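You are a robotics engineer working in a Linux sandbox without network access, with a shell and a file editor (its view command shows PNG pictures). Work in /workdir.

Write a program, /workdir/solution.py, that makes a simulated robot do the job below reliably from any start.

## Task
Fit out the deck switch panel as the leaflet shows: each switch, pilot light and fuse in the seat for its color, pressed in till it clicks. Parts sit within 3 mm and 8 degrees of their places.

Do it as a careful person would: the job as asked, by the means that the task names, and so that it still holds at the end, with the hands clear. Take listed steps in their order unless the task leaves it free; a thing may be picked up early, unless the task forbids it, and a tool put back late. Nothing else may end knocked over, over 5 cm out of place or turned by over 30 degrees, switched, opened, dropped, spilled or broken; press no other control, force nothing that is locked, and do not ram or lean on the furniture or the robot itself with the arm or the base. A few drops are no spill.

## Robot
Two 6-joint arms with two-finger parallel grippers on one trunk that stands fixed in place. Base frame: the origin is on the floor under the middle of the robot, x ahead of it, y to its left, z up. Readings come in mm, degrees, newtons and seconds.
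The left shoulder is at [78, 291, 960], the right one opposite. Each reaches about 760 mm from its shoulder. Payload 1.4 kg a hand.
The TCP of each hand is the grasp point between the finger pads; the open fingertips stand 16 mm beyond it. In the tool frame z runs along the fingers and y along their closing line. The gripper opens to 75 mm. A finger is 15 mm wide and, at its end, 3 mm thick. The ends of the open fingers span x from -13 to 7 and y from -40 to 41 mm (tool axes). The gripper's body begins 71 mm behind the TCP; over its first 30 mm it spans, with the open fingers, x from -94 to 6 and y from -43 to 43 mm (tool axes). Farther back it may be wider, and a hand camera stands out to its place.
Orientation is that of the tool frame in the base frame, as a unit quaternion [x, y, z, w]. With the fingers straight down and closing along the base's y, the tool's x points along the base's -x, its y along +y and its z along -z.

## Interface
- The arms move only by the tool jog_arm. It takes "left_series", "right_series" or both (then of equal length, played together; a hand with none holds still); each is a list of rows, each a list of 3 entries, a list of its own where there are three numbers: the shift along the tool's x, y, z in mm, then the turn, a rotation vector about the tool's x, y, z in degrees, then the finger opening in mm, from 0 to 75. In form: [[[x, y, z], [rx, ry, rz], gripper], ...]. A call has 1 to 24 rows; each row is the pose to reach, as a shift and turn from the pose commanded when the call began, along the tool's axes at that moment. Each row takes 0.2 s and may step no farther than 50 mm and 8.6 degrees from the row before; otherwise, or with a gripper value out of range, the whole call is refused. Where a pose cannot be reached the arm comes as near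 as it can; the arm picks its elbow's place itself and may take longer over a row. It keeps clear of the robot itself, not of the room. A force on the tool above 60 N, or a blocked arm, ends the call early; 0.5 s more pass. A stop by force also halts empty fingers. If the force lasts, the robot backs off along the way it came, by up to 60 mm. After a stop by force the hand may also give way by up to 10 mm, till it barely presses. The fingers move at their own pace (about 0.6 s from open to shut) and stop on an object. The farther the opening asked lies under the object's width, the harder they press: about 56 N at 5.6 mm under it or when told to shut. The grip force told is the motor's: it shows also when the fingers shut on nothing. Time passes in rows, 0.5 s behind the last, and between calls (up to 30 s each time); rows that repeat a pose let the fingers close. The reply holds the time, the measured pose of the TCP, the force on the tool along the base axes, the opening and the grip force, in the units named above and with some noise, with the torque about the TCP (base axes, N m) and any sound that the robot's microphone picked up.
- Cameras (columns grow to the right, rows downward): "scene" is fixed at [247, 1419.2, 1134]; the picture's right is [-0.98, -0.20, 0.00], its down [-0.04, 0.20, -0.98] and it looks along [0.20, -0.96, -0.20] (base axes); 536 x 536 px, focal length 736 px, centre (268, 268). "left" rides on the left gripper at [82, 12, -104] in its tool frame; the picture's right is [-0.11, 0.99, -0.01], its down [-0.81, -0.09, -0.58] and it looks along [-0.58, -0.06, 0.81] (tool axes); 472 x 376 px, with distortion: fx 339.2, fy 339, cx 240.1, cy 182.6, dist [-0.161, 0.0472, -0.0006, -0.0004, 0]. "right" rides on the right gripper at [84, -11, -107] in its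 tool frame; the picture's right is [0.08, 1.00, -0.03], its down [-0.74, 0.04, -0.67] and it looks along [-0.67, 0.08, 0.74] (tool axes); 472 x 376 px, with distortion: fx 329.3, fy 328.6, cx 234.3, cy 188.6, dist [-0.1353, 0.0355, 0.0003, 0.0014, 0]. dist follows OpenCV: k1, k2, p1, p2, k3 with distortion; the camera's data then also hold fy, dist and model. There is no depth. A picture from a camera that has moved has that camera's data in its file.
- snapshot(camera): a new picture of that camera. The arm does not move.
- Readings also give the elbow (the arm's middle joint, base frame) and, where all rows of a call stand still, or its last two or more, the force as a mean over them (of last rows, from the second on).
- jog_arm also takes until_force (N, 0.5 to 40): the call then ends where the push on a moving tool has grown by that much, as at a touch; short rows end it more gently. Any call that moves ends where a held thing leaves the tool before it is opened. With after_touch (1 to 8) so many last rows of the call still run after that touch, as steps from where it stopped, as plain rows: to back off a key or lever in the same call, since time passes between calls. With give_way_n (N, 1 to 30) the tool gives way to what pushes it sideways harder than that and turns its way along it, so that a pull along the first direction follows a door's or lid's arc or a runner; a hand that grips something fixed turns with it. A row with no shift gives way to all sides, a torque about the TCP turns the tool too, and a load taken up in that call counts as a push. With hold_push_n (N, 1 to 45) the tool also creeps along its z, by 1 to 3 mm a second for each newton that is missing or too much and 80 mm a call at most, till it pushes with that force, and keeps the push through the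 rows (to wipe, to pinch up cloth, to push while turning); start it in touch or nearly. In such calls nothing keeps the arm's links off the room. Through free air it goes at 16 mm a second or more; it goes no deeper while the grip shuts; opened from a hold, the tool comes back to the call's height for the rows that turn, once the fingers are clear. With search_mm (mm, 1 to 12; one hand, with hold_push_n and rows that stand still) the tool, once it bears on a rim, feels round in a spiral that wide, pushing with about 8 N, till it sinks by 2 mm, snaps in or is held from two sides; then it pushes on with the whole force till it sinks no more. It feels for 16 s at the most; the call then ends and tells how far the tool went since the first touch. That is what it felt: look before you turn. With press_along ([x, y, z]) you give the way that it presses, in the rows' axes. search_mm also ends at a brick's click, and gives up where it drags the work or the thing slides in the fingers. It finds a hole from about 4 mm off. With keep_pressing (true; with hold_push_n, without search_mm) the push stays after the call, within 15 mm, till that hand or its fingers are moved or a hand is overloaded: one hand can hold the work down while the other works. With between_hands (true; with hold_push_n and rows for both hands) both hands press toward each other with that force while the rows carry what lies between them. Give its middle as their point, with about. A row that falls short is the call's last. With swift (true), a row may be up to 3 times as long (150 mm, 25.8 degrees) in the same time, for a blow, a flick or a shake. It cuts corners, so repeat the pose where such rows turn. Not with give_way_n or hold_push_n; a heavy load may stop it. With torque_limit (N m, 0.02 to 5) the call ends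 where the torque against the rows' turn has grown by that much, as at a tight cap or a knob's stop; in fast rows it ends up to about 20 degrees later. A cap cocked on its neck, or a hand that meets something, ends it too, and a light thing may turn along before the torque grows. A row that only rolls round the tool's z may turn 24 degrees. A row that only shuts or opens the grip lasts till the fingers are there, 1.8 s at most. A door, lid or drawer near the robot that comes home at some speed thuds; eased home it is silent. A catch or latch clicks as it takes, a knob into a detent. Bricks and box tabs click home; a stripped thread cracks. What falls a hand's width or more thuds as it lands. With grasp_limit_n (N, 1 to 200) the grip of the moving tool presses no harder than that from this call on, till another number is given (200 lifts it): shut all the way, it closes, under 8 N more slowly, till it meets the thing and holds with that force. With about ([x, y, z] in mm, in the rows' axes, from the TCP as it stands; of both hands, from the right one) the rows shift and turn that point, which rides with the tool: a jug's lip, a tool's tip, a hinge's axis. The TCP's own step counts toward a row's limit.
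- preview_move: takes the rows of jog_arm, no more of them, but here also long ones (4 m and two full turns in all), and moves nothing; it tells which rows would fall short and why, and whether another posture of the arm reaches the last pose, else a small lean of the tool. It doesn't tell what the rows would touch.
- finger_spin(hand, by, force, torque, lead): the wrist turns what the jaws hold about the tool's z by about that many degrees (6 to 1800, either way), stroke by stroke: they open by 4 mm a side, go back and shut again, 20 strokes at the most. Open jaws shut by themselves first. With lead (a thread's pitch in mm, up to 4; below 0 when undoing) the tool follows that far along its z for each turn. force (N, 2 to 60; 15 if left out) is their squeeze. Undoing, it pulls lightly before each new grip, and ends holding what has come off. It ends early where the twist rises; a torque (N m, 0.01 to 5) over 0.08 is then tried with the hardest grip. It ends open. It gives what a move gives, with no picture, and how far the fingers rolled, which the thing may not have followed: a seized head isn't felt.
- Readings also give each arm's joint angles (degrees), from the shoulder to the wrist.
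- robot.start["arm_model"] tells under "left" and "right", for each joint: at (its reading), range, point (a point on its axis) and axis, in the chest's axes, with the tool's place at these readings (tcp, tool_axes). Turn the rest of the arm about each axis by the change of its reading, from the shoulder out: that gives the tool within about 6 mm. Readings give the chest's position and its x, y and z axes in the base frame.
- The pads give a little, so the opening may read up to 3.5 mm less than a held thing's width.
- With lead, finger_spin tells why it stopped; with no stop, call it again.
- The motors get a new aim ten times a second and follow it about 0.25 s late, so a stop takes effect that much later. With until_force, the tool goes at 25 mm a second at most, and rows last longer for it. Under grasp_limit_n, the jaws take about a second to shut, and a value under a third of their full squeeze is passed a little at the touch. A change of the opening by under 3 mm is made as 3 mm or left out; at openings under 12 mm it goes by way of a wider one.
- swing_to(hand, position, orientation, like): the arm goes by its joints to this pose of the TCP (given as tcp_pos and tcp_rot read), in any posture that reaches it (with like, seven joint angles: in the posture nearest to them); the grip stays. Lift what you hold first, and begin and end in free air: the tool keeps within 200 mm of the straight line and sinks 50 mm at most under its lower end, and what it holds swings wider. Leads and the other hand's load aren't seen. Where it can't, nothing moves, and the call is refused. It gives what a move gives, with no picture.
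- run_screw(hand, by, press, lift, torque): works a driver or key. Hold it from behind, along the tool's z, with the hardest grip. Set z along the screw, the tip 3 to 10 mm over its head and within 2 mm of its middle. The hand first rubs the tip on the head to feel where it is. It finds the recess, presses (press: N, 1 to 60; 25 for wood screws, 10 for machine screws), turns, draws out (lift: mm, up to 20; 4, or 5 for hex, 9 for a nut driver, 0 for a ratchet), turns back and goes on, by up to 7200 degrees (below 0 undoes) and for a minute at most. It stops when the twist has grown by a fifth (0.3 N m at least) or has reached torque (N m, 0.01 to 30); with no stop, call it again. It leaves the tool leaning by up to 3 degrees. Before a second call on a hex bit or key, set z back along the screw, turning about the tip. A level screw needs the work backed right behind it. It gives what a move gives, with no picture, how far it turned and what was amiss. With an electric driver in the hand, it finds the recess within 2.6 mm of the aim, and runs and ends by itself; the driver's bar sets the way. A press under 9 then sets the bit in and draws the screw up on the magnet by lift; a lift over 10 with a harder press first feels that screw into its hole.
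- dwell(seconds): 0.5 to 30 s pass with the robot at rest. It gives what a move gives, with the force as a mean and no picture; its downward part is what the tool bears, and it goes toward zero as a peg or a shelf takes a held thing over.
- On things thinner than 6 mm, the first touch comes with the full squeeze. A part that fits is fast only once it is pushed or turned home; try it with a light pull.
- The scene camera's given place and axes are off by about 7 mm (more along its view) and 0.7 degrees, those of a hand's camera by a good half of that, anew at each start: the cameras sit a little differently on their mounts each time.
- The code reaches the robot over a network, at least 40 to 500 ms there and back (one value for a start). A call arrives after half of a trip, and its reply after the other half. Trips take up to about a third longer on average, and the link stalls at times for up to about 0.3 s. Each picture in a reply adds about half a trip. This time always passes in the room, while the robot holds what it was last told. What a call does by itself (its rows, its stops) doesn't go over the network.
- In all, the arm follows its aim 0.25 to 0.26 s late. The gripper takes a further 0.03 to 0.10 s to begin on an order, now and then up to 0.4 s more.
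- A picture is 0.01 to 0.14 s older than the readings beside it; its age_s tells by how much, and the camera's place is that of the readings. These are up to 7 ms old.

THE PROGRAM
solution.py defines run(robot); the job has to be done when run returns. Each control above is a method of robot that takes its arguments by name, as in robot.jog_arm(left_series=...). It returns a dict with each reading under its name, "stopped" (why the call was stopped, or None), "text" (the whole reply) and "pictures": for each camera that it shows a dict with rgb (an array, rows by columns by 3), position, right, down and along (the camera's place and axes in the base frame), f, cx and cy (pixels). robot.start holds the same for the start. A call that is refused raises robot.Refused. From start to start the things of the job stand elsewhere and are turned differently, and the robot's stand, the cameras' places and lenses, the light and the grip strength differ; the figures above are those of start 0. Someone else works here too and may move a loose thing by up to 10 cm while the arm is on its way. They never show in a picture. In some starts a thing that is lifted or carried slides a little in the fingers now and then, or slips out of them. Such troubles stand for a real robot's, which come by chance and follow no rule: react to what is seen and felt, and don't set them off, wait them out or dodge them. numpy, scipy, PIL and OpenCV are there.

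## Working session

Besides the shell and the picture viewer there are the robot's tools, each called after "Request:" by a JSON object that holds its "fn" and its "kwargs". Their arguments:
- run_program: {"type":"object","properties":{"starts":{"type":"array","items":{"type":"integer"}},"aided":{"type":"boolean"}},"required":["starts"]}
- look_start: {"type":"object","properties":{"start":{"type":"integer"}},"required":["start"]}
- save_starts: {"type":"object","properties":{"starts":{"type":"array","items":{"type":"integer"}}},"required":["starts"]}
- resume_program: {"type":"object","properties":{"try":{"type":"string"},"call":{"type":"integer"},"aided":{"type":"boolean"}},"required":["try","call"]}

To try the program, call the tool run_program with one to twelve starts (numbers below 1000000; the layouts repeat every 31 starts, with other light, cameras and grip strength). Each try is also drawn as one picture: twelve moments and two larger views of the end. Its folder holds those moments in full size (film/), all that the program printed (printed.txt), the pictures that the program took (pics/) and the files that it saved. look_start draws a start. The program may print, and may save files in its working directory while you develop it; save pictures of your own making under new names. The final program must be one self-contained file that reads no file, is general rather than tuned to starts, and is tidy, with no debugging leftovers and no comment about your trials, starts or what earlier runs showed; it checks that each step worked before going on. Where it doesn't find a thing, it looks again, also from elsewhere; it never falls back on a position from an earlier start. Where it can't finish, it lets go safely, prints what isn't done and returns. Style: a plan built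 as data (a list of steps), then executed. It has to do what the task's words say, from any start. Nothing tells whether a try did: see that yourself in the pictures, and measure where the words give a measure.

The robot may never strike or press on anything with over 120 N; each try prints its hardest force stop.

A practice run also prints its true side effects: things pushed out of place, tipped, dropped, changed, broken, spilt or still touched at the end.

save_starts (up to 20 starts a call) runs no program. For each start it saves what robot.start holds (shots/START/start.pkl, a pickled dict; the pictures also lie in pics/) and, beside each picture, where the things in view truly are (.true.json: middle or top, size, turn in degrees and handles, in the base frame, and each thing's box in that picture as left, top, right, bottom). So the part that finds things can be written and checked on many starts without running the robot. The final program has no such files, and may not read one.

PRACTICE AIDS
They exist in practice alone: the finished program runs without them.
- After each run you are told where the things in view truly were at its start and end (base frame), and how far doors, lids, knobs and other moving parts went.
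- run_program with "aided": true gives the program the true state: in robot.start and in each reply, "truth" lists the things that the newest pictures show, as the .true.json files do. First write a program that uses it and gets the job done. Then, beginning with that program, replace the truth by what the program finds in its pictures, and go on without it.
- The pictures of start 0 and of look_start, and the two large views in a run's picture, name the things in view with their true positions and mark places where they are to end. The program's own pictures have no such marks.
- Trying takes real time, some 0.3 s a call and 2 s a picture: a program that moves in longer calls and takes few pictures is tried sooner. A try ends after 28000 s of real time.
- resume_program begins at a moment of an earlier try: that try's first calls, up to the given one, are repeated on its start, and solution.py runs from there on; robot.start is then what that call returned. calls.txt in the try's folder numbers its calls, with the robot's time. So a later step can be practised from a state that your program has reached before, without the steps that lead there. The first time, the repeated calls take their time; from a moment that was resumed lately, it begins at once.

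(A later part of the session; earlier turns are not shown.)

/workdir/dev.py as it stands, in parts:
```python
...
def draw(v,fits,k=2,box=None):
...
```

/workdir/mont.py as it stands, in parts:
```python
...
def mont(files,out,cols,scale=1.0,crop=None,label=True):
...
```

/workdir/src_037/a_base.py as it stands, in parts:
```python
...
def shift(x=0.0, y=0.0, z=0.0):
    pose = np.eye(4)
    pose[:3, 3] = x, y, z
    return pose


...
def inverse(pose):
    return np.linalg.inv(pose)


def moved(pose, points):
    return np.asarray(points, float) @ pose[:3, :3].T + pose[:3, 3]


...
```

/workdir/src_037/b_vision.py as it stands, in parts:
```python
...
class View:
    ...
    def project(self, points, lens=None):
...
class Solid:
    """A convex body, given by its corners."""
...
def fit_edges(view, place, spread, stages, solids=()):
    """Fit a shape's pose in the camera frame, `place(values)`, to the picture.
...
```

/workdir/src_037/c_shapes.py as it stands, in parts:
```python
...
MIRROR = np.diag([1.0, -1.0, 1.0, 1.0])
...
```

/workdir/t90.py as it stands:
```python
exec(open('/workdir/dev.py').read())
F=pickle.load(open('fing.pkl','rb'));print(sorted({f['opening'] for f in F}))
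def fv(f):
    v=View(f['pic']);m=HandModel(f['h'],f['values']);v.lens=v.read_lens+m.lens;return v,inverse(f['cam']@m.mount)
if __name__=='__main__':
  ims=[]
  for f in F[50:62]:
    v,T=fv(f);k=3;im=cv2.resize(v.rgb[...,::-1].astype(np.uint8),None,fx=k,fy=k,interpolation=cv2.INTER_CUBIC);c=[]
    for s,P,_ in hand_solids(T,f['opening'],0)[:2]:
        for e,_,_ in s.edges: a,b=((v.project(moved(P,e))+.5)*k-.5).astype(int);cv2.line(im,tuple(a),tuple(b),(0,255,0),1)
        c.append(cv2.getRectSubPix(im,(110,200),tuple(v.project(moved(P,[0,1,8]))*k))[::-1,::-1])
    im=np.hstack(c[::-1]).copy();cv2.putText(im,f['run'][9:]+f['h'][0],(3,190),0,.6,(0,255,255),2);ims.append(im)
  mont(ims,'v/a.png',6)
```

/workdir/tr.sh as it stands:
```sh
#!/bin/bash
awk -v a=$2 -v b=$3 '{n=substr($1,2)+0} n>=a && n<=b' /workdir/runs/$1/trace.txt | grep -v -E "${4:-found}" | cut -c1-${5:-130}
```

View /workdir/v/a.png

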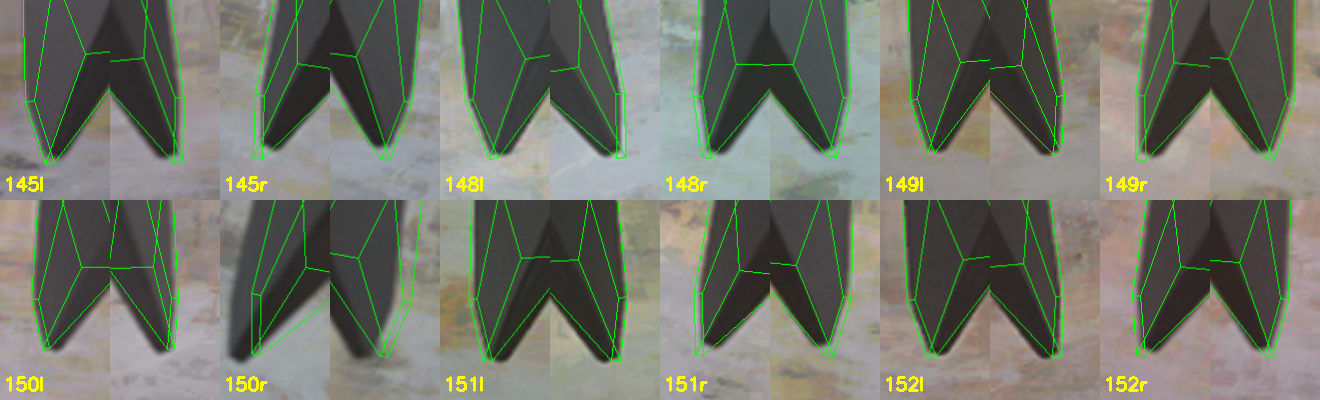

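```bash
cd /workdir && cat > t91.py <<'E'
exec(open('/workdir/t90.py').read().split("if __name__=='__main__':\n  ims")[0])
from scipy.optimize import least_squares
def solid(p):
    a1,a2,t1,b1,b2,t2,z1,z2,y0=p
    return Solid([(a1,y0,z1),(a1,t1,z1),(a2,y0,z2),(a2,t1+(z1-z2)*(t2-t1)/(z1+8),z2),(b1,y0,-8),(b1,t2,-8),(b2,y0,-8),(b2,t2,-8)])
def outline_of(S,w):
    def outline(eye):
        out=[]
        for P in (shift(y=w/2),MIRROR@shift(y=w/2)):
            r=S.outline(moved(inverse(P),eye),1.0);r=r[r[:,2]>0]
            out.append(np.c_[moved(P,r[:,:3]),r[:,3:6]@P[:3,:3],r[:,6:9]@P[:3,:3]])
        return np.vstack(out)
    return outline
V=[fv(f) for f in F]
def fitall(p):
    S=solid(p);return [fit_edges(v,lambda x:shift(*x)@T,(3,3,5),[(outline_of(S,75),v.soft,r,.03) for r in (14,8,4)]+[(outline_of(S,75),v.gray,2,1.5)]*2) for v,T in V]
p0=np.array([5,-6,2.8,5.5,-25,8,16,16,0.]);sp=np.array([1,2,1,1,4,2,.3,1,.3]);p=p0.copy()
for it in range(3):
    FT=fitall(p);X=np.array([f.values for f in FT]);print(p,np.median(X,0),X.std(0),np.percentile([f.share for f in FT],[0,10,50]),np.mean([np.abs(f.debug[3]).mean() for f in FT]))
    def res(u):
        S=solid(p0+u*sp);out=[]
        for (v,T),f in list(zip(V,FT))[it%2::2]:
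            x=f.values-np.median(X,0);found=f.debug[1];side=f.debug[0][:,1]>0
            for k,P in ((side,shift(y=37.5)),(~side,MIRROR@shift(y=37.5))):
                eq=ConvexHull(v.project(moved(shift(*x)@T@P,S.corners))).equations;out.append((found[k]@eq[:,:2].T+eq[:,2]).max(1))
        return np.r_[np.concatenate(out)*.3,u]
    p=p0+least_squares(res,(p-p0)/sp,max_nfev=8,loss='soft_l1',diff_step=1e-3).x*sp
FT=fitall(p);X=np.array([f.values for f in FT]);print(p,np.median(X,0),X.std(0),np.percentile([f.share for f in FT],[0,10,50]),np.mean([np.abs(f.debug[3]).mean() for f in FT]))
np.set_printoptions(precision=1);print(*['%s%s%s'%(F[i]['run'][9:],F[i]['h'][0],X[i]) for i in np.argsort(-np.hypot(X[:,0],X[:,1]))[:12]])
mont([draw(V[i][0],[FT[i]],3,(*V[i][0].project(moved(V[i][1],[0,0,8])),220,70)) for i in (51,56,57,58)],'v/a.png',2)
E
time python t91.py
```

```text
[74.9, 75.0, 75.1, 75.2]
[  5.   -6.    2.8   5.5 -25.    8.   16.   16.    0. ] [-0.1   0.8  -1.23] [0.49 0.54 0.5 ] [0.92 0.95 0.98] 0.2940030902908563
[  5.67  -5.09   2.84   6.56 -24.16   6.08  14.19  13.89  -0.12] [-0.12  0.    0.1 ] [0.51 0.54 0.51] [0.97 0.99 1.  ] 0.14157152051867708
[  4.74  -6.17   3.3    5.53 -26.66   6.93  15.65  15.62   0.37] [-0.16 -0.02  0.13] [0.47 0.55 0.5 ] [0.97 0.99 1.  ] 0.13995188949102141
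[  5.35  -5.34   2.98   6.11 -24.99   6.47  14.65  14.44   0.02] [-0.13 -0.01  0.07] [0.49 0.54 0.5 ] [0.96 0.99 1.  ] 0.14160580058338346
150r[ 3.2 -1.4  3.4] 154r[-0.7  1.6  0.5] 134r[-0.4  1.2 -0.2] 130r[-0.8  0.9 -0.4] 145r[-0.7  1.  -0.2] 145r[-0.7  0.9 -0.1] 147l[ 0.3  1.1 -0.3] 150l[ 0.2 -1.1 -0. ] 153r[-0.7  0.8 -0.9] 139l[ 0.5 -0.9  0.9] 151r[-0.3  0.9 -0.3] 132r[-0.7  0.7  0.1]
real	0m4.804s
user	0m5.663s
sys	0m0.376s
```

View /workdir/v/a.png

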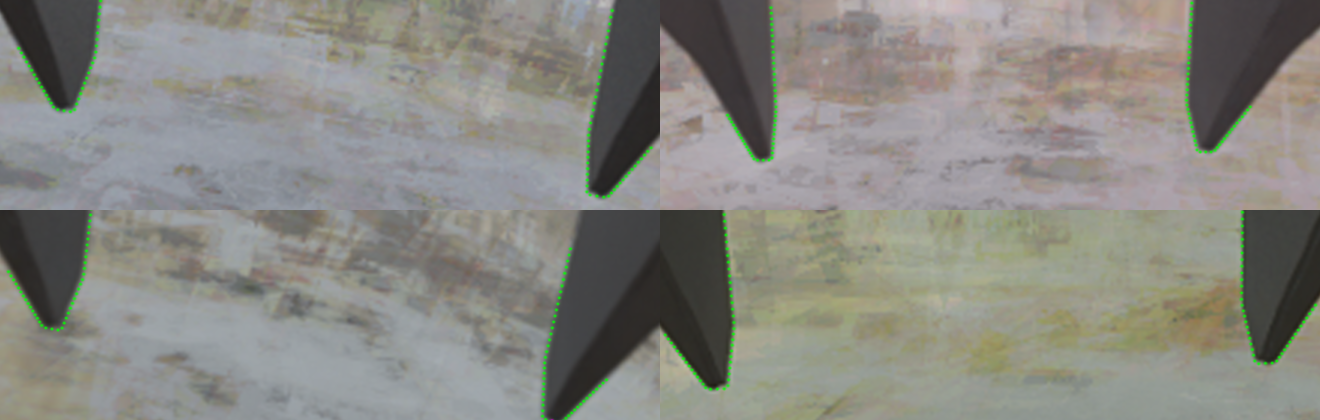

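```bash
cd /workdir && ./tr.sh 037_start150 9150 9480 'found|panel|push|hover|down|at part|   part|shut' 100 | head -64; grep -E 'stroke.*True' runs/037_start150/trace.txt | cut -c1-40 | tr '\n' ';'
```

```text
#9153    stroke 16 (0.0, 25) 0.6 -0.1 -0.8 | 0.1 -0.1 0.1 [-0.7 -0.2  4.2] True
#9157 green light 3 [ 356.2 -291.9  766.4] [ 0. -0. 90.] r w15 lean40 seat3 c7
#9174    held 0.83 w 14.1 -1.0 0.2 -0.8 | 0.0 0.5 0.0
#9179    held 0.90 w 14.1 -1.2 -0.3 -0.9 | -0.3 0.3 0.0
#9181    held 0.93 w 14.1 -1.3 -0.2 -1.0 | -0.3 0.3 -0.0
#9185    stroke 7 (0.0, 12) 3.8 2.9 13.2 | 0.5 -0.5 -0.1 [-0.6 -1.3  5.1] False
#9186    stroke 11 (0.0, 19) 3.9 3.0 13.3 | 0.5 -0.5 -0.1 [-0.7 -1.3  7.3] False
#9187    stroke 16 (0.0, 27) 4.6 3.5 13.0 | 0.6 -0.7 -0.0 [-1.4 -1.6  7.1] False
#9187 !! RIM
#9190    held 0.84 w 14.1 -1.4 -0.2 -0.9 | -0.3 0.2 0.0
#9195    stroke 7 (0.0, 12) 2.0 1.5 13.1 | 0.4 -0.4 -0.1 [0.7 0.8 5.3] False
#9196    stroke 11 (0.0, 19) 2.2 1.7 12.9 | 0.4 -0.4 -0.1 [-3.6 -2.4  5.4] False
#9197    stroke 16 (0.0, 27) 2.4 2.1 12.7 | 0.4 -0.4 0.1 [-4.8 -4.6  6.1] False
#9197 !! RIM
#9200    held 0.83 w 14.1 -1.4 -0.2 -1.0 | -0.4 0.4 0.0
#9205 !! RIM
#9208    held 0.83 w 14.1 -1.4 -0.2 -1.0 | -0.4 0.5 0.0
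#9210 !! RIM
#9213    held 0.86 w 14.1 -1.5 -0.1 -1.0 | -0.5 0.6 -0.0
#9220    stroke 7 (0.0, 12) 2.9 3.5 13.0 | 0.6 -0.6 0.2 [-0.3 -0.9  5.9] False
#9221    stroke 11 (0.0, 19) 3.0 3.7 12.6 | 0.5 -0.5 0.2 [-4.7 -3.5  4.6] False
#9222    stroke 16 (0.0, 27) 3.8 4.3 12.7 | 0.6 -0.7 0.2 [-1.4 -1.4  8.2] False
#9222 !! RIM
#9225    held 0.84 w 14.1 -1.6 -0.2 -1.0 | -0.7 0.7 0.0
#9231 !! RIM
#9234    held 0.81 w 14.1 -1.6 -0.1 -0.9 | -0.8 0.9 -0.0
#9236 !! RIM
#9239    held 0.88 w 14.1 -1.8 -0.1 -0.9 | -0.9 1.0 0.0
#9243 !! RIM
#9243 !! PUT BACK le")
#9245    held 0.91 w 14.1 -1.8 -0.0 -0.9 | -1.1 1.2 0.0
#9250    held 1.04 w 14.1 -1.3 1.3 -0.9 | 0.1 1.9 -0.0
#9252    held 1.00 w 14.1 -1.3 1.4 -1.0 | 0.1 2.2 0.0
#9261 !! RIM
#9264    held 0.93 w 14.1 -1.2 1.5 -1.0 | 0.1 2.5 0.0
#9277 !! RIM
#9280    held 1.47 w 14.1 -2.7 3.0 -1.0 | 0.9 3.3 0.1
#9290 !! RIM
#9293    held 1.45 w 14.1 -3.0 3.3 -1.2 | 0.9 3.6 0.1
#9301 !! RIM
#9304    held 1.53 w 14.1 -3.3 3.4 -1.2 | 0.9 3.7 0.1
#9310 !! RIM
#9313    held 1.50 w 14.1 -3.4 3.4 -1.1 | 0.9 3.9 0.1
#9325 !! RIM
#9328    held 1.62 w 14.1 -3.6 3.4 -1.1 | 0.9 4.1 0.1
#9335 !! RIM
#9338    held 1.60 w 14.1 -3.7 3.4 -1.1 | 0.9 4.2 0.1
#9343 !! RIM
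#9346 !! SETBACK the part does not go into its hole
#9355   glimpse green [ 402.  -280.8  767.5] 1.9 3 [(1.65, 395.0, -281.0, 779.0, -2.0, 20.0, 70.0, T
#9355 green light 3 [ 395.1 -280.8  779.4] [-2. 20. 70.] l w15 lean30 seat3 c6
#9379    unsettled
#9385    held 1.55 w 14.1 -0.8 3.0 -3.7 | 0.6 0.2 -0.0
#9390    held 1.16 w 14.1 -3.9 1.0 -2.9 | 0.2 0.9 -0.0
#9392    held 1.38 w 14.1 -4.1 1.2 -2.0 | 0.3 1.4 -0.0
#9398    stroke 16 (0.0, 19) 1.8 -1.0 5.2 | -0.1 -0.1 -0.1 [-2.2  1.6  7.8] False
#9399    stroke 22 (0.0, 26) 1.5 -1.1 5.1 | -0.0 0.1 0.0 [-4.1  0.5  6.7] False
#9400    stroke 28 (0.0, 34) 1.5 -1.4 5.0 | -0.1 0.1 -0.0 [-3.2  1.9  8.8] False
#9401    stroke 33 (0.0, 40) 1.4 -1.0 4.9 | -0.1 0.1 0.1 [-3.2  0.4  6.6] False
#9402    stroke 37 (0.05, 41) 1.3 -1.1 4.6 | -0.2 -0.0 0.2 [-4.7  0.7  8.3] False
#9403    stroke 41 (0.1, 41) 1.0 -1.4 4.5 | -0.2 0.1 0.1 [-2.9  0.6  8.6] False
#9404    stroke 45 (0.15, 41) 1.0 -1.7 4.5 | -0.3 0.1 0.2 [-3.   0.8  6.2] False
#9405    stroke 49 (0.2, 40) 0.7 -2.1 4.0 | -0.4 0.3 0.1 [-5.7  2.4  3.8] False
#9409 green light 3 [569.2  89.8 797.9] [ 0.  0. 90.] l w15 lean26 seat3 c5
#2175    stroke 16 (0.0, 28) 1.5 -0.6 -0;#2551    stroke 16 (0.0, 28) 0.6 0.2 -0.;#4109    stroke 16 (0.0, 28) 0.3 0.3 -0.;#8142    stroke 16 (0.0, 28) 1.8 -0.5 -0;#8962    stroke 16 (0.0, 27) 0.2 -0.2 -0;#8991    stroke 16 (0.0, 19) 1.5 -0.7 -1;#9153    stroke 16 (0.0, 25) 0.6 -0.1 -0;#9491    stroke 16 (0.0, 20) 1.0 -0.9 -1;#12661    stroke 16 (0.0, 18) 0.2 -0.2 -;#12692    stroke 16 (0.0, 19) -0.1 0.0 -;#12720    stroke 16 (0.0, 13) 0.9 -0.2 -;#12756    stroke 16 (0.0, 14) 0.3 -0.1 -;#12791    stroke 16 (0.0, 16) 0.1 0.7 0.;#12824    stroke 16 (0.0, 18) -0.8 -0.3 ;
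```

```bash
cd /workdir && ls && wc -l src/* && cat src/a_base.py src/d_calib.py
```

```text
__pycache__
build.py
cal.pkl
camu.py
crop.py
ct.py
dev.py
ed1.py
ed2.py
ent.py
ev.sh
evs.sh
ex.pkl
exp
fing.pkl
fr.pkl
held.pkl
kin.py
layouts.pkl
li.pkl
liR.pkl
mo.pkl
mont.py
old
parts.pkl
pics
pics.py
plot.py
runs
sg.pkl
sg2.pkl
sh.py
shots
solution.py
src
src_029
src_030
src_032
src_035
src_037
start0
sub.py
sw.pkl
t10.py
t11.py
t12.py
t13.py
t14.py
t15.py
t16.py
t17.py
t18.py
t19.py
t20.py
t21.py
t22.py
t23.py
t24.py
t25.py
t26.py
t27.py
t28.py
t29.py
t30.py
t31.py
t32.py
t33.py
t34.py
t4.py
t40.py
t41.py
t42.py
t43.py
t44.py
t45.py
t46.py
t47.py
t48.py
t49.py
t5.py
t50.py
t51.py
t52.py
t53.py
t54.py
t55.py
t56.py
t57.py
t58.py
t59.py
t6.py
t60.py
t61.py
t62.py
t63.py
t64.py
t65.py
t66.py
t67.py
t68.py
t69.py
t7.py
t70.py
t71.py
t72.py
t73.py
t74.py
t75.py
t76.py
t77.py
t78.py
t79.py
t8.py
t80.py
t81.py
t82.py
t83.py
t84.py
t85.py
t86.py
t87.py
t88.py
t89.py
t9.py
t90.py
t91.py
tr.sh
v
  166 src/a_base.py
  240 src/b_vision.py
   66 src/c_shapes.py
  155 src/d_calib.py
  209 src/e_arm.py
  221 src/f_parts.py
  293 src/h_bench.py
  153 src/i_cell.py
   99 src/j_search.py
  259 src/k_carry.py
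  141 src/z_main.py
 2002 total
"""Fit out the deck switch panel: fuses, then pilot lights, then switches, each pressed in till it clicks.

The job is a plan of steps, each with a check (make_plan). First both hands look at the empty panel from many
postures, which tells where the panel is and how the hands differ from their readings. Then the parts are found
with the hands' cameras. Each is routed to its seat, lowered into it under the camera's eye, and pressed with a
growing force till its click is heard. A part that has been moved or has slipped away is searched for and fetched.

Lengths are in mm, forces in newtons, and angles in radians unless they are said to be degrees.
"""

import itertools
from collections import Counter
from collections.abc import Callable
from contextlib import suppress
from dataclasses import dataclass, replace
from functools import cached_property

import cv2
import numpy as np
from scipy.optimize import linear_sum_assignment
from scipy.spatial import ConvexHull
from scipy.spatial.transform import Rotation

# ---------------------------------------------------------------------------
# Rigid motions, as 4 x 4 matrices in mm
# ---------------------------------------------------------------------------

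DEG = np.pi / 180
UP = np.array([0.0, 0.0, 1.0])


def shift(x=0.0, y=0.0, z=0.0):
    pose = np.eye(4)
    pose[:3, 3] = x, y, z
    return pose


def turn(axis, angle):
    """A turn about the x (0), y (1) or z (2) axis."""
    i, j = (axis + 1) % 3, (axis + 2) % 3
    pose = np.eye(4)
    pose[i, i] = pose[j, j] = np.cos(angle)
    pose[j, i] = np.sin(angle)
    pose[i, j] = -pose[j, i]
    return pose


def motion(vector):
    """The pose for six numbers: a shift and a rotation vector."""
    pose = shift(*vector[:3])
    pose[:3, :3] = cv2.Rodrigues(np.array(vector[3:6], float))[0]
    return pose


def motion_vector(pose):
    return np.r_[pose[:3, 3], Rotation.from_matrix(pose[:3, :3]).as_rotvec()]


def gap(start, end, point=(0.0, 0.0, 0.0)):
    """The shift of a point that rides with a pose, and the turn, from `start` to `end`, in the room's axes."""
    return np.r_[moved(end, point) - moved(start, point), motion_vector(end @ inverse(start))[3:]]


def travel(start, end):
    """The length of the way between two poses in mm, with a turn counted as an arc."""
    way = gap(start, end)
    return max(np.linalg.norm(way[:3]), 300 * np.linalg.norm(way[3:]))


def between(start, end, share):
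    """The pose that lies `share` of the way along the straight line from `start` to `end`."""
    return start @ motion(share * motion_vector(inverse(start) @ end))


def sized(scale):
    return np.diag([scale, scale, scale, 1.0])


def inverse(pose):
    return np.linalg.inv(pose)


def moved(pose, points):
    return np.asarray(points, float) @ pose[:3, :3].T + pose[:3, 3]


def upright(x, y, z, yaw):
    return shift(x, y, z) @ turn(2, yaw)


def yaw_of(pose):
    """The heading of a pose, taken from its y axis."""
    return np.arctan2(-pose[0, 1], pose[1, 1])


def unit(vectors):
    return vectors / np.maximum(np.linalg.norm(vectors, axis=-1, keepdims=True), 1e-9)


# ---------------------------------------------------------------------------
# The arms' kinematics
# ---------------------------------------------------------------------------

SIDE = {"left": 1, "right": -1}
JOINT_RANGE = DEG * np.array([[-148, 173], [-88, 118], [2, 165], [-88, 88], [2, 178], [-118, 118]])
UPPER_ARM, FOREARM, WRIST = 264.0, (-60.0, 0.0, 245.0), 74.0
HAND = (44.0, 0.0, 166.4)
LINK_WEIGHTS = ((1, 12.2, (0, 0, 132)), (2, 8.4, (-54, 0, 121)), (3, 4.5, (0, 0, 60)), (4, 9.5, (0, 0, 66)))
USUAL_POSTURE = DEG * np.array([0, 40, 90, 45, 90, 0])


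def arm_foot(hand):
    return np.array([60.0, 300.0 * SIDE[hand], 960.0])


def joint_frames(hand, q):
    """The frames of the six joints and of the TCP."""
    sense = -SIDE[hand]
    links = [shift(*arm_foot(hand)) @ turn(2, sense * q[0]),
             shift(20) @ turn(1, q[1]),
             shift(z=UPPER_ARM) @ turn(1, q[2]),
             shift(*FOREARM) @ turn(1, q[3]),
             shift(z=WRIST) @ turn(0, sense * (q[4] - np.pi / 2)),
             turn(2, sense * q[5]),
             shift(*HAND)]
    return list(itertools.accumulate(links, np.matmul))


def tool_pose(hand, q):
    return joint_frames(hand, q)[-1]


def jacobian(hand, q):
    """The TCP's shift (mm) and turn in the base frame for a radian of each joint."""
    frames = joint_frames(hand, q)
    sense = -SIDE[hand]
    axes = np.array([sign * frame[:3, axis] for frame, axis, sign
                     in zip(frames, (2, 1, 1, 1, 0, 2), (sense, 1, 1, 1, sense, sense))])
    levers = frames[-1][:3, 3] - np.array([frame[:3, 3] for frame in frames[:6]])
    return np.vstack([np.cross(axes, levers).T, axes.T])


def joint_angles(hand, pose):
    """The elbow-up joint angles for a pose, and how many mm the arm could still stretch."""
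    sense = -SIDE[hand]
    wrist = moved(pose, -np.array(HAND)) - arm_foot(hand)
    heading = np.arctan2(wrist[1], wrist[0])
    axes = turn(2, -heading) @ pose
    pitch = np.arctan2(axes[0, 2], axes[2, 2]) % (2 * np.pi)
    out = np.hypot(wrist[0], wrist[1]) - 20 - WRIST * np.sin(pitch)
    high = wrist[2] - WRIST * np.cos(pitch)
    span, forearm = np.hypot(out, high), np.linalg.norm(FOREARM)
    bend = np.arccos(np.clip((span**2 - UPPER_ARM**2 - forearm**2) / (2 * UPPER_ARM * forearm), -1, 1))
    shoulder = np.arctan2(out, high) - np.arctan2(forearm * np.sin(bend), UPPER_ARM + forearm * np.cos(bend))
    elbow = bend + np.arctan2(-FOREARM[0], FOREARM[2])
    q = np.array([sense * heading, shoulder, elbow, pitch - shoulder - elbow,
                  np.pi / 2 - sense * np.arcsin(np.clip(axes[1, 2], -1, 1)),
                  sense * np.arctan2(axes[1, 0], axes[1, 1])])
    return q, UPPER_ARM + forearm - span


def pointing(yaw, lean):
    """Fingers down, leaning by `lean` toward the heading `yaw` and closing level, across it."""
    return turn(2, yaw) @ turn(1, np.pi - lean)


# ---------------------------------------------------------------------------
# Finding the panel, and learning from it where the hands truly are
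# ---------------------------------------------------------------------------

def level_plan(view, image, xs, ys, height):
    """The image laid out on a level plane, and where that plane is in sight."""
    grid = np.stack(np.broadcast_arrays(xs[:, None], ys[None, :], height), axis=-1)
    points = moved(inverse(view.pose), grid)
    return sample(image, view.project(points)), view.shows(points)


def panel_pattern(yaw, scale, cell):
    """The empty panel from above: positive on its face, negative on its seats."""
    x, y = np.meshgrid(np.arange(-100, 101, cell), np.arange(-172, 173, cell), indexing="ij")
    x, y = (x * np.cos(yaw) + y * np.sin(yaw)) / scale, (y * np.cos(yaw) - x * np.sin(yaw)) / scale
    across = np.abs(y[..., None] - COLUMNS).min(axis=-1)
    dark = (((np.abs(x - ROW["switch"]) < SWITCH_HOLE[0] / 2) & (across < SWITCH_HOLE[1] / 2))
            | (np.hypot(x, across) < LIGHT_HOLE / 2) | ((np.abs(x - ROW["fuse"] - 2) < 9) & (across < 18)))
    face = (x > PANEL_FRONT) & (x < PANEL_BACK) & (np.abs(y) < PANEL_HALF) & ~dark
    return (face / face.sum() - dark / dark.sum()).astype(np.float32)


def fit_panel(view, panel, reaches, spread=(25, 25, 20, 0.08, 0.08, 0.08), filled=(), solids=()):
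    """Fit the panel's empty seats, starting from `panel`, its scaled pose in the room."""
    start = inverse(view.pose) @ panel

    def outline(eye):
        return panel_outline(eye, filled)

    stages = [(outline, view.soft, reach, 0.03) if reach > 3 else (outline, view.gray, reach, 1.5)
              for reach in reaches]
    return fit_edges(view, lambda values: start @ motion(values), spread, stages, solids)


def search_panel(view, height):
    """The best fit of the panel anywhere in the picture, and how many of its columns it rests on."""
    cell = 4.0
    xs, ys = np.arange(300, 820, cell), np.arange(-400, 560, cell)
    plan, seen = level_plan(view, view.soft, xs, ys, height)
    plan = np.where(seen, plan - cv2.morphologyEx(plan * seen, cv2.MORPH_CLOSE, np.ones((9, 9))), 0)
    guesses = []
    for yaw, scale in itertools.product(DEG * np.arange(-28, 29, 4), (0.85, 0.92, 1.0, 1.08, 1.17)):
        match = cv2.filter2D(plan.astype(np.float32), -1, panel_pattern(yaw, scale, cell),
                             borderType=cv2.BORDER_CONSTANT)
        i, j = np.unravel_index(match.argmax(), match.shape)
        guesses.append((match[i, j], upright(xs[i], ys[j], height, yaw) @ sized(scale)))
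    guesses.sort(key=lambda guess: -guess[0])

    def merit(fit):
        return fit.matched - 0.5 * fit.seen

    best = max((fit_panel(view, pose, (14, 10, 6, 4, 2)) for _, pose in guesses[:4]), key=merit)
    best = max((fit_panel(view, view.pose @ best.pose @ shift(y=PITCH * step), (4, 2, 2))
                for step in range(-3, 4)), key=merit)
    if best.matched < 80 or best.share < 0.7:
        return None, 0
    columns = np.abs(best.points[:, 1:2] - COLUMNS).argmin(axis=1)
    return best, int((np.bincount(columns, minlength=6) >= 12).sum())


def panel_tint(view, fit):
    """The colour of the panel's face between the pilot light seats, at a mean of 1."""
    points = moved(fit.pose, list(itertools.product(range(-20, 21, 4), COLUMNS[1:] + PITCH / 2, [0])))
    colour = np.median(sample(view.rgb, view.project(points[view.shows(points)])[None])[0], axis=0)
    return colour / colour.mean()


def joint_loads(hand, q, play=0.0):
    """Where the first joint stands in its play (-1 to 1), and the arm's weight on the others in N m."""
    frames = joint_frames(hand, q)
    axes = jacobian(hand, q)[3:].T
    loads = np.zeros(6)
    for link, weight, centre in LINK_WEIGHTS:
        for joint in range(1, link + 1):
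            lever = moved(frames[link], centre) - frames[joint][:3, 3]
            loads[joint] += weight * (axes[joint, 1] * lever[0] - axes[joint, 0] * lever[1]) / 1000
    return np.r_[play, loads[1:]]


class HandModel:
    """What the readings leave out: joint offsets, play, sag, and the errors of the camera's data."""

    USUAL = np.r_[np.zeros(6), DEG * np.array([0.13, 0.055, 0.055, 0.25, 0.45]), np.zeros(15), -0.9 * DEG]
    SPREAD = np.r_[DEG * np.array([0.4, 0.5, 0.6, 2.5, 2, 2.5, 0.05, 0.02, 0.02, 0.12, 0.2]),
                   [3.5] * 3, [0.4 * DEG] * 3, 3, 3, 2, 2, 0.004, [3.0] * 3, 0.25 * DEG, 0.4 * DEG]

    def __init__(self, hand, values=USUAL):
        self.hand, self.values = hand, values
        self.offsets, self.give = values[:6], np.r_[values[6:11], 0]
        self.mount = motion(values[11:17])
        self.lens = np.r_[values[17:22], np.zeros(4)]
        read, true = (tool_pose(hand, USUAL_POSTURE + offsets)[:3, 3] for offsets in (0, self.offsets))
        self.foot = shift(*read) @ motion(np.r_[values[22:], 0]) @ shift(*-true)

    def correction(self, q, loads):
        """The motion that takes the hand from where it is read to where it is."""
        true = self.foot @ tool_pose(self.hand, q + self.offsets + self.give * loads)
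        return true @ inverse(tool_pose(self.hand, q))

    def readings_at(self, pose):
        """What the joints read when the tool truly has this pose."""
        q = joint_angles(self.hand, inverse(self.foot) @ pose)[0]
        return q - self.offsets - self.give * joint_loads(self.hand, q - self.offsets)


class Sighting:
    """What one picture of the panel tells about the camera's pose and lens."""

    def __init__(self, hand, view, fit):
        self.hand, self.q, self.read_pose = hand, view.q, view.read_pose
        self.loads = view.loads
        self.lens = (view.lens - view.read_lens)[:5]
        scale = np.linalg.norm(fit.pose[:3, 0])
        self.pose = sized(1 / scale) @ fit.pose

        def misses(change):
            points = moved(self.pose @ motion(change), fit.points)
            pixels = view.project(points, view.lens + np.r_[change[6:], np.zeros(4)])
            return ((fit.pixels - pixels) * fit.normals).sum(axis=1) / 0.5

        miss = misses(np.zeros(11))
        basis, slopes = np.linalg.qr(np.stack([(miss - misses(step)) * 1e5 for step in np.eye(11) * 1e-5], axis=1))
        play = slopes[:, :6] * ([0.4] * 3 + [0.1 * DEG] * 3)
        whiten = inverse(np.linalg.cholesky(np.eye(11) + play @ play.T))
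        self.slopes, self.wanted = whiten @ slopes, whiten @ basis.T @ miss

    def misfit(self, model, panel):
        camera = model.correction(self.q, self.loads) @ self.read_pose @ model.mount
        expected = sized(1 / panel[4]) @ inverse(camera) @ upright(*panel[:4]) @ sized(panel[4])
        change = np.r_[motion_vector(inverse(self.pose) @ expected), model.lens[:5] - self.lens]
        return self.slopes @ change - self.wanted


def calibrate(sightings, models, panel, rounds=2):
    """The hand models and the panel (x, y, z, yaw, scale) that best explain the sightings."""
    size = len(HandModel.SPREAD)
    places = {hand: np.r_[0:5, 5 + size * n:5 + size * (n + 1)] for n, hand in enumerate(models)}
    values = np.concatenate([panel] + [model.values for model in models.values()])
    spread = np.r_[200, 200, 30, 1, 0.08, np.tile(HandModel.SPREAD, len(models))]
    centre = np.r_[panel[:4], 1.0, np.tile(HandModel.USUAL, len(models))]
    for round_number in range(rounds):
        information, pull = np.eye(len(values)), (centre - values) / spread
        for hand, place in places.items():
            trials = values[place] + np.vstack([np.zeros(len(place)), np.diag(spread[place] * 1e-4)])
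            trials = [(HandModel(hand, trial[5:]), trial[:5]) for trial in trials]
            for sighting in (s for s in sightings if s.hand == hand):
                misfits = np.array([sighting.misfit(*trial) for trial in trials])
                slopes = (misfits[1:] - misfits[0]) * 1e4
                weight = 1 / (1 + (misfits[0] ** 2).sum() / 100) if round_number > 1 else 1.0
                information[np.ix_(place, place)] += weight * slopes @ slopes.T
                pull[place] -= weight * slopes @ misfits[0]
        values = values + spread * np.linalg.solve(information, pull)
    return {hand: HandModel(hand, values[place][5:]) for hand, place in places.items()}, values[:5]
```

```bash
cd /workdir && cat src/i_cell.py src/z_main.py
```

```text
# ---------------------------------------------------------------------------
# Looking the work over
# ---------------------------------------------------------------------------

PANEL_GREY = np.array([0.975, 1.0, 1.025])
STOCK_SIDE = {FUSE: "right", LIGHT: "right", SWITCH: "left"}
# x, y (for the left arm; mirrored for the right), height over the table, lean
LOOKOUTS = ((340, 420, 180, 0), (470, 450, 160, 10), (560, 400, 140, 26), (470, 330, 160, 8),
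            (570, 290, 140, 26), (470, 200, 160, 10), (340, 180, 180, 0), (340, 300, 180, 0))


def is_parked(arm):
    return np.linalg.norm(gap(arm.tool, arm.rest)[:3]) < 30


def park(arm):
    if not is_parked(arm):
        arm.swing(arm.q)
        arm.move(arm.rest, 35)


def tour(arm, panel, count=18):
    """Views of the panel from postures that differ as much as they can."""
    frame, poses = upright(*panel[:4]), []
    for x, y, z, yaw, lean in itertools.product((-140, -90, -40, 10), (-140, -70, 0, 70, 140), (50, 80),
                                                range(-75, 76, 25), (0, 15, 30, 42)):
        pose = frame @ shift(x, y, z) @ pointing(yaw * DEG, lean * DEG)
        sight = unit(moved(inverse(pose), frame[:3, 3]) - arm.camera[:3, 3])
        if sight @ [-0.45, 0, 0.893] > 0.96 and arm.spare(pose) > 12:
            poses.append(pose)
    postures = np.array([joint_angles(arm.hand, pose)[0] for pose in poses])
    postures = (postures - postures.mean(axis=0)) / postures.std(axis=0)
    chosen = [np.linalg.norm(postures, axis=1).argmin()]
    while len(chosen) < count:
        chosen.append(np.linalg.norm(postures[:, None] - postures[chosen], axis=2).min(axis=1).argmax())
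    return [poses[number] for number in chosen]


def find_panel(arm, guess):
    """Look, from one place after another, till all six columns of the panel are in the picture."""
    guess = np.array(guess, float)
    for x, y in ((0, 0), (10, 25), (-30, -25), (0, 70), (0, -70), (-60, 40), (-60, -40), (-20, 120), (-20, -120)):
        pose = shift(guess[0] - 70 + x, guess[1] + 25 * SIDE[arm.hand] + y, guess[2] + 115)
        arm.move(within_reach(arm, pose @ pointing(-10 * DEG * SIDE[arm.hand], 20 * DEG), 12))
        view = arm.look(5)
        fit, columns = search_panel(view, guess[2])
        trace("search", columns)  # DEV
        if columns == 6:
            return view, fit
        if fit:
            guess[:2] = (view.pose @ fit.pose)[:2, 3]
    raise Setback("the panel was not found")


def within_reach(arm, pose, spare=0.0):
    """The pose, drawn in toward the arm's foot, or out from it, as far as needed."""
    inward = unit((arm_foot(arm.hand) - moved(pose, -np.array(HAND))) * [1, 1, 0])
    for distance in sorted(range(-90, 200, 3), key=abs):
        if arm.spare(shift(*distance * inward) @ pose) >= spare:
            return shift(*distance * inward) @ pose
    return pose


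def measure_up(arms):
    """Find the panel and calibrate both hands and their cameras on it."""
    sightings, panel = [], None
    for arm in arms:
        arm.swing(arm.model.readings_at(arm.rest))
    for arm in arms:
        view, fit = find_panel(arm, (555, 80, 785) if panel is None else panel[:3])
        if panel is None:
            pose = view.pose @ fit.pose
            panel = np.r_[pose[:3, 3], yaw_of(pose), np.linalg.norm(pose[:3, 0])]
        tints = []
        for pose in [None] + tour(arm, panel):
            if pose is not None:
                arm.move(pose, 35)
                rough = len(tints) < 5
                view = arm.look(5 if rough else 3)
                offsets = itertools.product((-12, 0, 12) if rough else (0,), repeat=2)
                fit = max((fit_panel(view, Bench(panel).panel @ shift(*offset), (14, 10, 6, 4, 2, 2))
                           for offset in offsets), key=lambda fit: fit.matched - 0.5 * fit.seen)
            if fit.share > 0.75 and fit.matched > 80:
                sightings.append(Sighting(arm.hand, view, fit))
                tints.append(panel_tint(view, fit))
                models = {each.hand: each.model for each in arms}
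                models, panel = calibrate(sightings, models, panel, 2 + len(tints) // 12)
                for each in arms:
                    each.model = models[each.hand]
        park(arm)
        if len(tints) < 8:
            raise Setback("the panel was not seen well enough")
        arm.cast = np.median(tints, axis=0) / PANEL_GREY
    trace("panel", panel, len(sightings), "chi", np.percentile([np.linalg.norm(x.misfit(models[x.hand], panel)) for x in sightings], [50, 90, 100]))  # DEV
    save_state(panel, arms)  # DEV
    return Bench(panel)


def parts_in(view, bench, kind):
    """The parts of a kind that a picture shows standing ready."""
    found, height = [], bench.tray[2, 3]
    for colour in dict.fromkeys(LEAFLET[kind]):
        sample_part = Part(kind, colour, bench.scale, doubt=spreads(5, 5, 1.5, 0.3, 0.3, 8), sunk=kind is not SWITCH)
        finish, level = ("black", height - 5) if kind is SWITCH else (colour, height + kind.top / 2)
        for x, y in blobs(view, view.mask(finish), level):
            if bench.off_panel(x, y) < 12 or np.linalg.norm(view.pose[:3, 3] - [x, y, height]) > 400:
                continue
            poses = [upright(x, y, height, yaw * DEG) for yaw in range(0, kind.symmetry, 15)]
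            rough = best_match(view, sample_part, poses, 12)
            if rough.merit < 0.55:
                continue
            part, share = max((fit_part(view, replace(rough, pose=rough.pose @ turn(2, angle * DEG)))
                               for angle in ((0,) if kind is LIGHT else (0, -12, 12))), key=lambda result: result[1])
            part.merit = share * match_patches(view, part, inverse(view.pose) @ part.body, 1)[0]
            name, part.hue = paint_seen(view, part)
            if share > 0.7 and part.merit > 0.5 and name == colour:
                found.append(part)
    return found


def share_out(parts, colours):
    """Give the parts the colours that are to be found, so that their hues fit best on the whole."""
    def misfit(part, colour):
        if part.hue is None or colour not in PAINTS:
            return 0 if colour == part.colour else 9
        return min(hue_gap(part.hue, PAINTS[colour][0]) / PAINTS[colour][1], 3) ** 2

    misfits = np.reshape([misfit(part, colour) for part in parts for colour in colours], (len(parts), len(colours)))
    pairs = zip(*linear_sum_assignment(misfits - np.reshape([part.merit for part in parts], (-1, 1))))
    return [replace(parts[i], colour=colours[j]) for i, j in pairs if misfits[i, j] < 1]


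def survey(arm, bench, kinds, round_number):
    """Look over an arm's side of the table, in each round from other places, and list the parts that stand there."""
    arm.grip, found, distinct = 75.0, [], []
    aside = 30 * min(round_number, 1) * np.array([np.cos(2.4 * round_number), np.sin(2.4 * round_number)])
    for x, y, height, lean in LOOKOUTS:
        pose = shift(x + aside[0], y * SIDE[arm.hand] + aside[1], bench.table + height) @ pointing(0, lean * DEG)
        arm.move(within_reach(arm, pose, 8), 35)
        view = arm.look(3)
        for kind in kinds:
            found += parts_in(view, bench, kind)
    bench.parts = [part for part in bench.parts if part.kind not in kinds or part.column is not None or part.fallen]
    for part in by_merit(found):
        if not any(part.overlaps(other) for other in bench.parts + distinct):
            hues = [other.hue for other in found if part.overlaps(other) and other.hue is not None]
            distinct.append(part if part.hue is None else replace(part, hue=np.median(hues)))
    for kind in kinds:
        bench.parts += share_out([part for part in distinct if part.kind is kind], bench.missing(kind))
        trace("  found", kind.name, len(distinct), [(p.colour, p.hue and round(p.hue), *p.pose[:2, 3].round(), round(float(p.merit), 2)) for p in bench.parts if p.kind is kind], "missing", bench.missing(kind))  # DEV
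    bench.locate_tray()


# ---------------------------------------------------------------------------
# The plan
# ---------------------------------------------------------------------------

SEARCH_GRID = list(itertools.product(range(320, 700, 120), range(-560, 641, 150)))
ROUNDS = 3


class Job:
    def __init__(self, robot):
        self.arms = {hand: Arm(robot, hand) for hand in SIDE}
        self.bench = None
        self.surveys, self.vain_searches = Counter(), Counter()

    def call_on(self, arm):
        """Give an arm the table to itself."""
        for other in self.arms.values():
            if other is not arm:
                park(other)
        arm.swing(arm.q)

    def measure(self):
        self.bench = measure_up(list(self.arms.values()))

    def is_measured(self):
        return self.bench is not None

    def look_over(self, hand):
        arm, bench = self.arms[hand], self.bench
        self.call_on(arm)
        survey(arm, bench, [kind for kind in LEAFLET if STOCK_SIDE[kind] == hand], self.surveys[hand])
        if not self.surveys[hand]:
            bench.front = min([bench.front] + [moved(inverse(bench.frame), part.head)[0] for part in bench.parts])
        self.surveys[hand] += 1

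    def is_listed(self, hand):
        return self.is_measured() and not any(self.bench.missing(kind) for kind in LEAFLET if STOCK_SIDE[kind] == hand)

    def search(self, kind):
        """Search for the missing parts of a kind, outward from where one was last seen."""
        bench, aside = self.bench, (0, 30, -30)[self.vain_searches[kind]]
        bench.decoys, origin = [], bench.last_seen[:2]
        for x, y in [origin] + sorted(SEARCH_GRID, key=lambda spot: np.linalg.norm(spot - origin)):
            spot = bench.floor(x, y)
            arm = min(self.arms.values(), key=lambda arm: np.linalg.norm(arm_foot(arm.hand) - spot))
            if bench.missing(kind) and bench.is_on_site(x, y):
                self.call_on(arm)
                search_at(arm, bench, spot, aside, kind)
        self.vain_searches[kind] += bool(bench.missing(kind))

    def next_leg(self, kind, column):
        """The part to be moved toward a seat, and its next leg. One that has fallen goes first."""
        bench, arms, colour = self.bench, list(self.arms.values()), LEAFLET[kind][column]
        occupant = bench.seated().get((kind.name, column))
        parts = [occupant] if occupant else [part for part in bench.parts if part.kind is kind
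                                             and (part.column is None or LEAFLET[kind][part.column] != colour)]
        parts = [part for part in parts if part.colour == colour and part.presses < 3]
        routes = [(part, legs) for part in parts if (legs := Router(bench, arms, part).route(bench.seat(kind, column)))]
        routes = routes or [(part, legs) for part in parts if (legs := Router(bench, arms, part, rough=True).way_out())]
        if not routes:
            trace("!! NO ROUTE", colour, kind.name, column + 1, [p.head for p in parts])  # DEV
            return None
        part, legs = min(routes, key=lambda route: (not route[0].fallen, route_cost(route[1])))
        trace(colour, kind.name, column + 1, part.head, (np.arcsin(part.pose[2, :3].clip(-1, 1)) / DEG).round(), show(legs))  # DEV
        return part, legs[0]

    def fill(self, kind, column):
        """Work on a seat, leg by leg, till its part has clicked home or nothing more can be tried."""
        for _ in range(10):
            checkpoint(self)  # DEV
            if self.bench.missing(kind) and self.vain_searches[kind] < 3:
                self.search(kind)
            if self.is_filled(kind, column) or not (move := self.next_leg(kind, column)):
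                return
            part, leg = move
            self.call_on(leg.arm)
            try:
                Carry(self.bench, part, leg).run()
            except Gone:
                trace("!! SETBACK", traceback.format_exc().split("Gone:")[-1].strip())  # DEV
                self.bench.lose(part)
                if part.sunk and part.column is None:
                    self.look_over(STOCK_SIDE[kind])
            except Setback:
                trace("!! SETBACK", traceback.format_exc().split("Setback:")[-1].strip())  # DEV
                continue

    def is_filled(self, kind, column):
        return self.is_measured() and any(part.home and (part.kind, part.column) == (kind, column)
                                          for part in self.bench.parts)

    def clear_hands(self):
        for arm in self.arms.values():
            park(arm)

    def are_hands_clear(self):
        return all(is_parked(arm) for arm in self.arms.values())


@dataclass
class Step:
    title: str
    action: Callable
    check: Callable
    arguments: tuple = ()
    needs_panel: bool = True

    def is_done(self, job):
        return self.check(job, *self.arguments)

    def attempt(self, job):
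        if self.is_done(job) or (self.needs_panel and not job.is_measured()):
            return
        try:
            self.action(job, *self.arguments)
        except (Setback, ValueError, cv2.error) as trouble:
            trace("!! STEP", traceback.format_exc()[-600:])  # DEV
            print(f"{self.title}: {trouble}")


def make_plan():
    """The stages of the job in their order, each a list of steps."""
    return [[Step("find the panel", Job.measure, Job.is_measured, needs_panel=False)],
            [Step(f"find the parts on the {hand}", Job.look_over, Job.is_listed, (hand,)) for hand in SIDE],
            *([Step(f"{colour} {kind.name} in seat {column + 1}", Job.fill, Job.is_filled, (kind, column))
               for column, colour in enumerate(colours)] for kind, colours in LEAFLET.items()),
            [Step("take the hands clear", Job.clear_hands, Job.are_hands_clear, needs_panel=False)]]


def run(robot):
    """Carry out the plan. Within a stage, a step that has failed is tried again after the others."""
    job = Job(robot)
    job = dev_job(job, robot)  # DEV
    for stage in make_plan():
        for step in stage * ROUNDS:
            step.attempt(job)
        for step in stage:
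            if not step.is_done(job):
                print("not done:", step.title)
```

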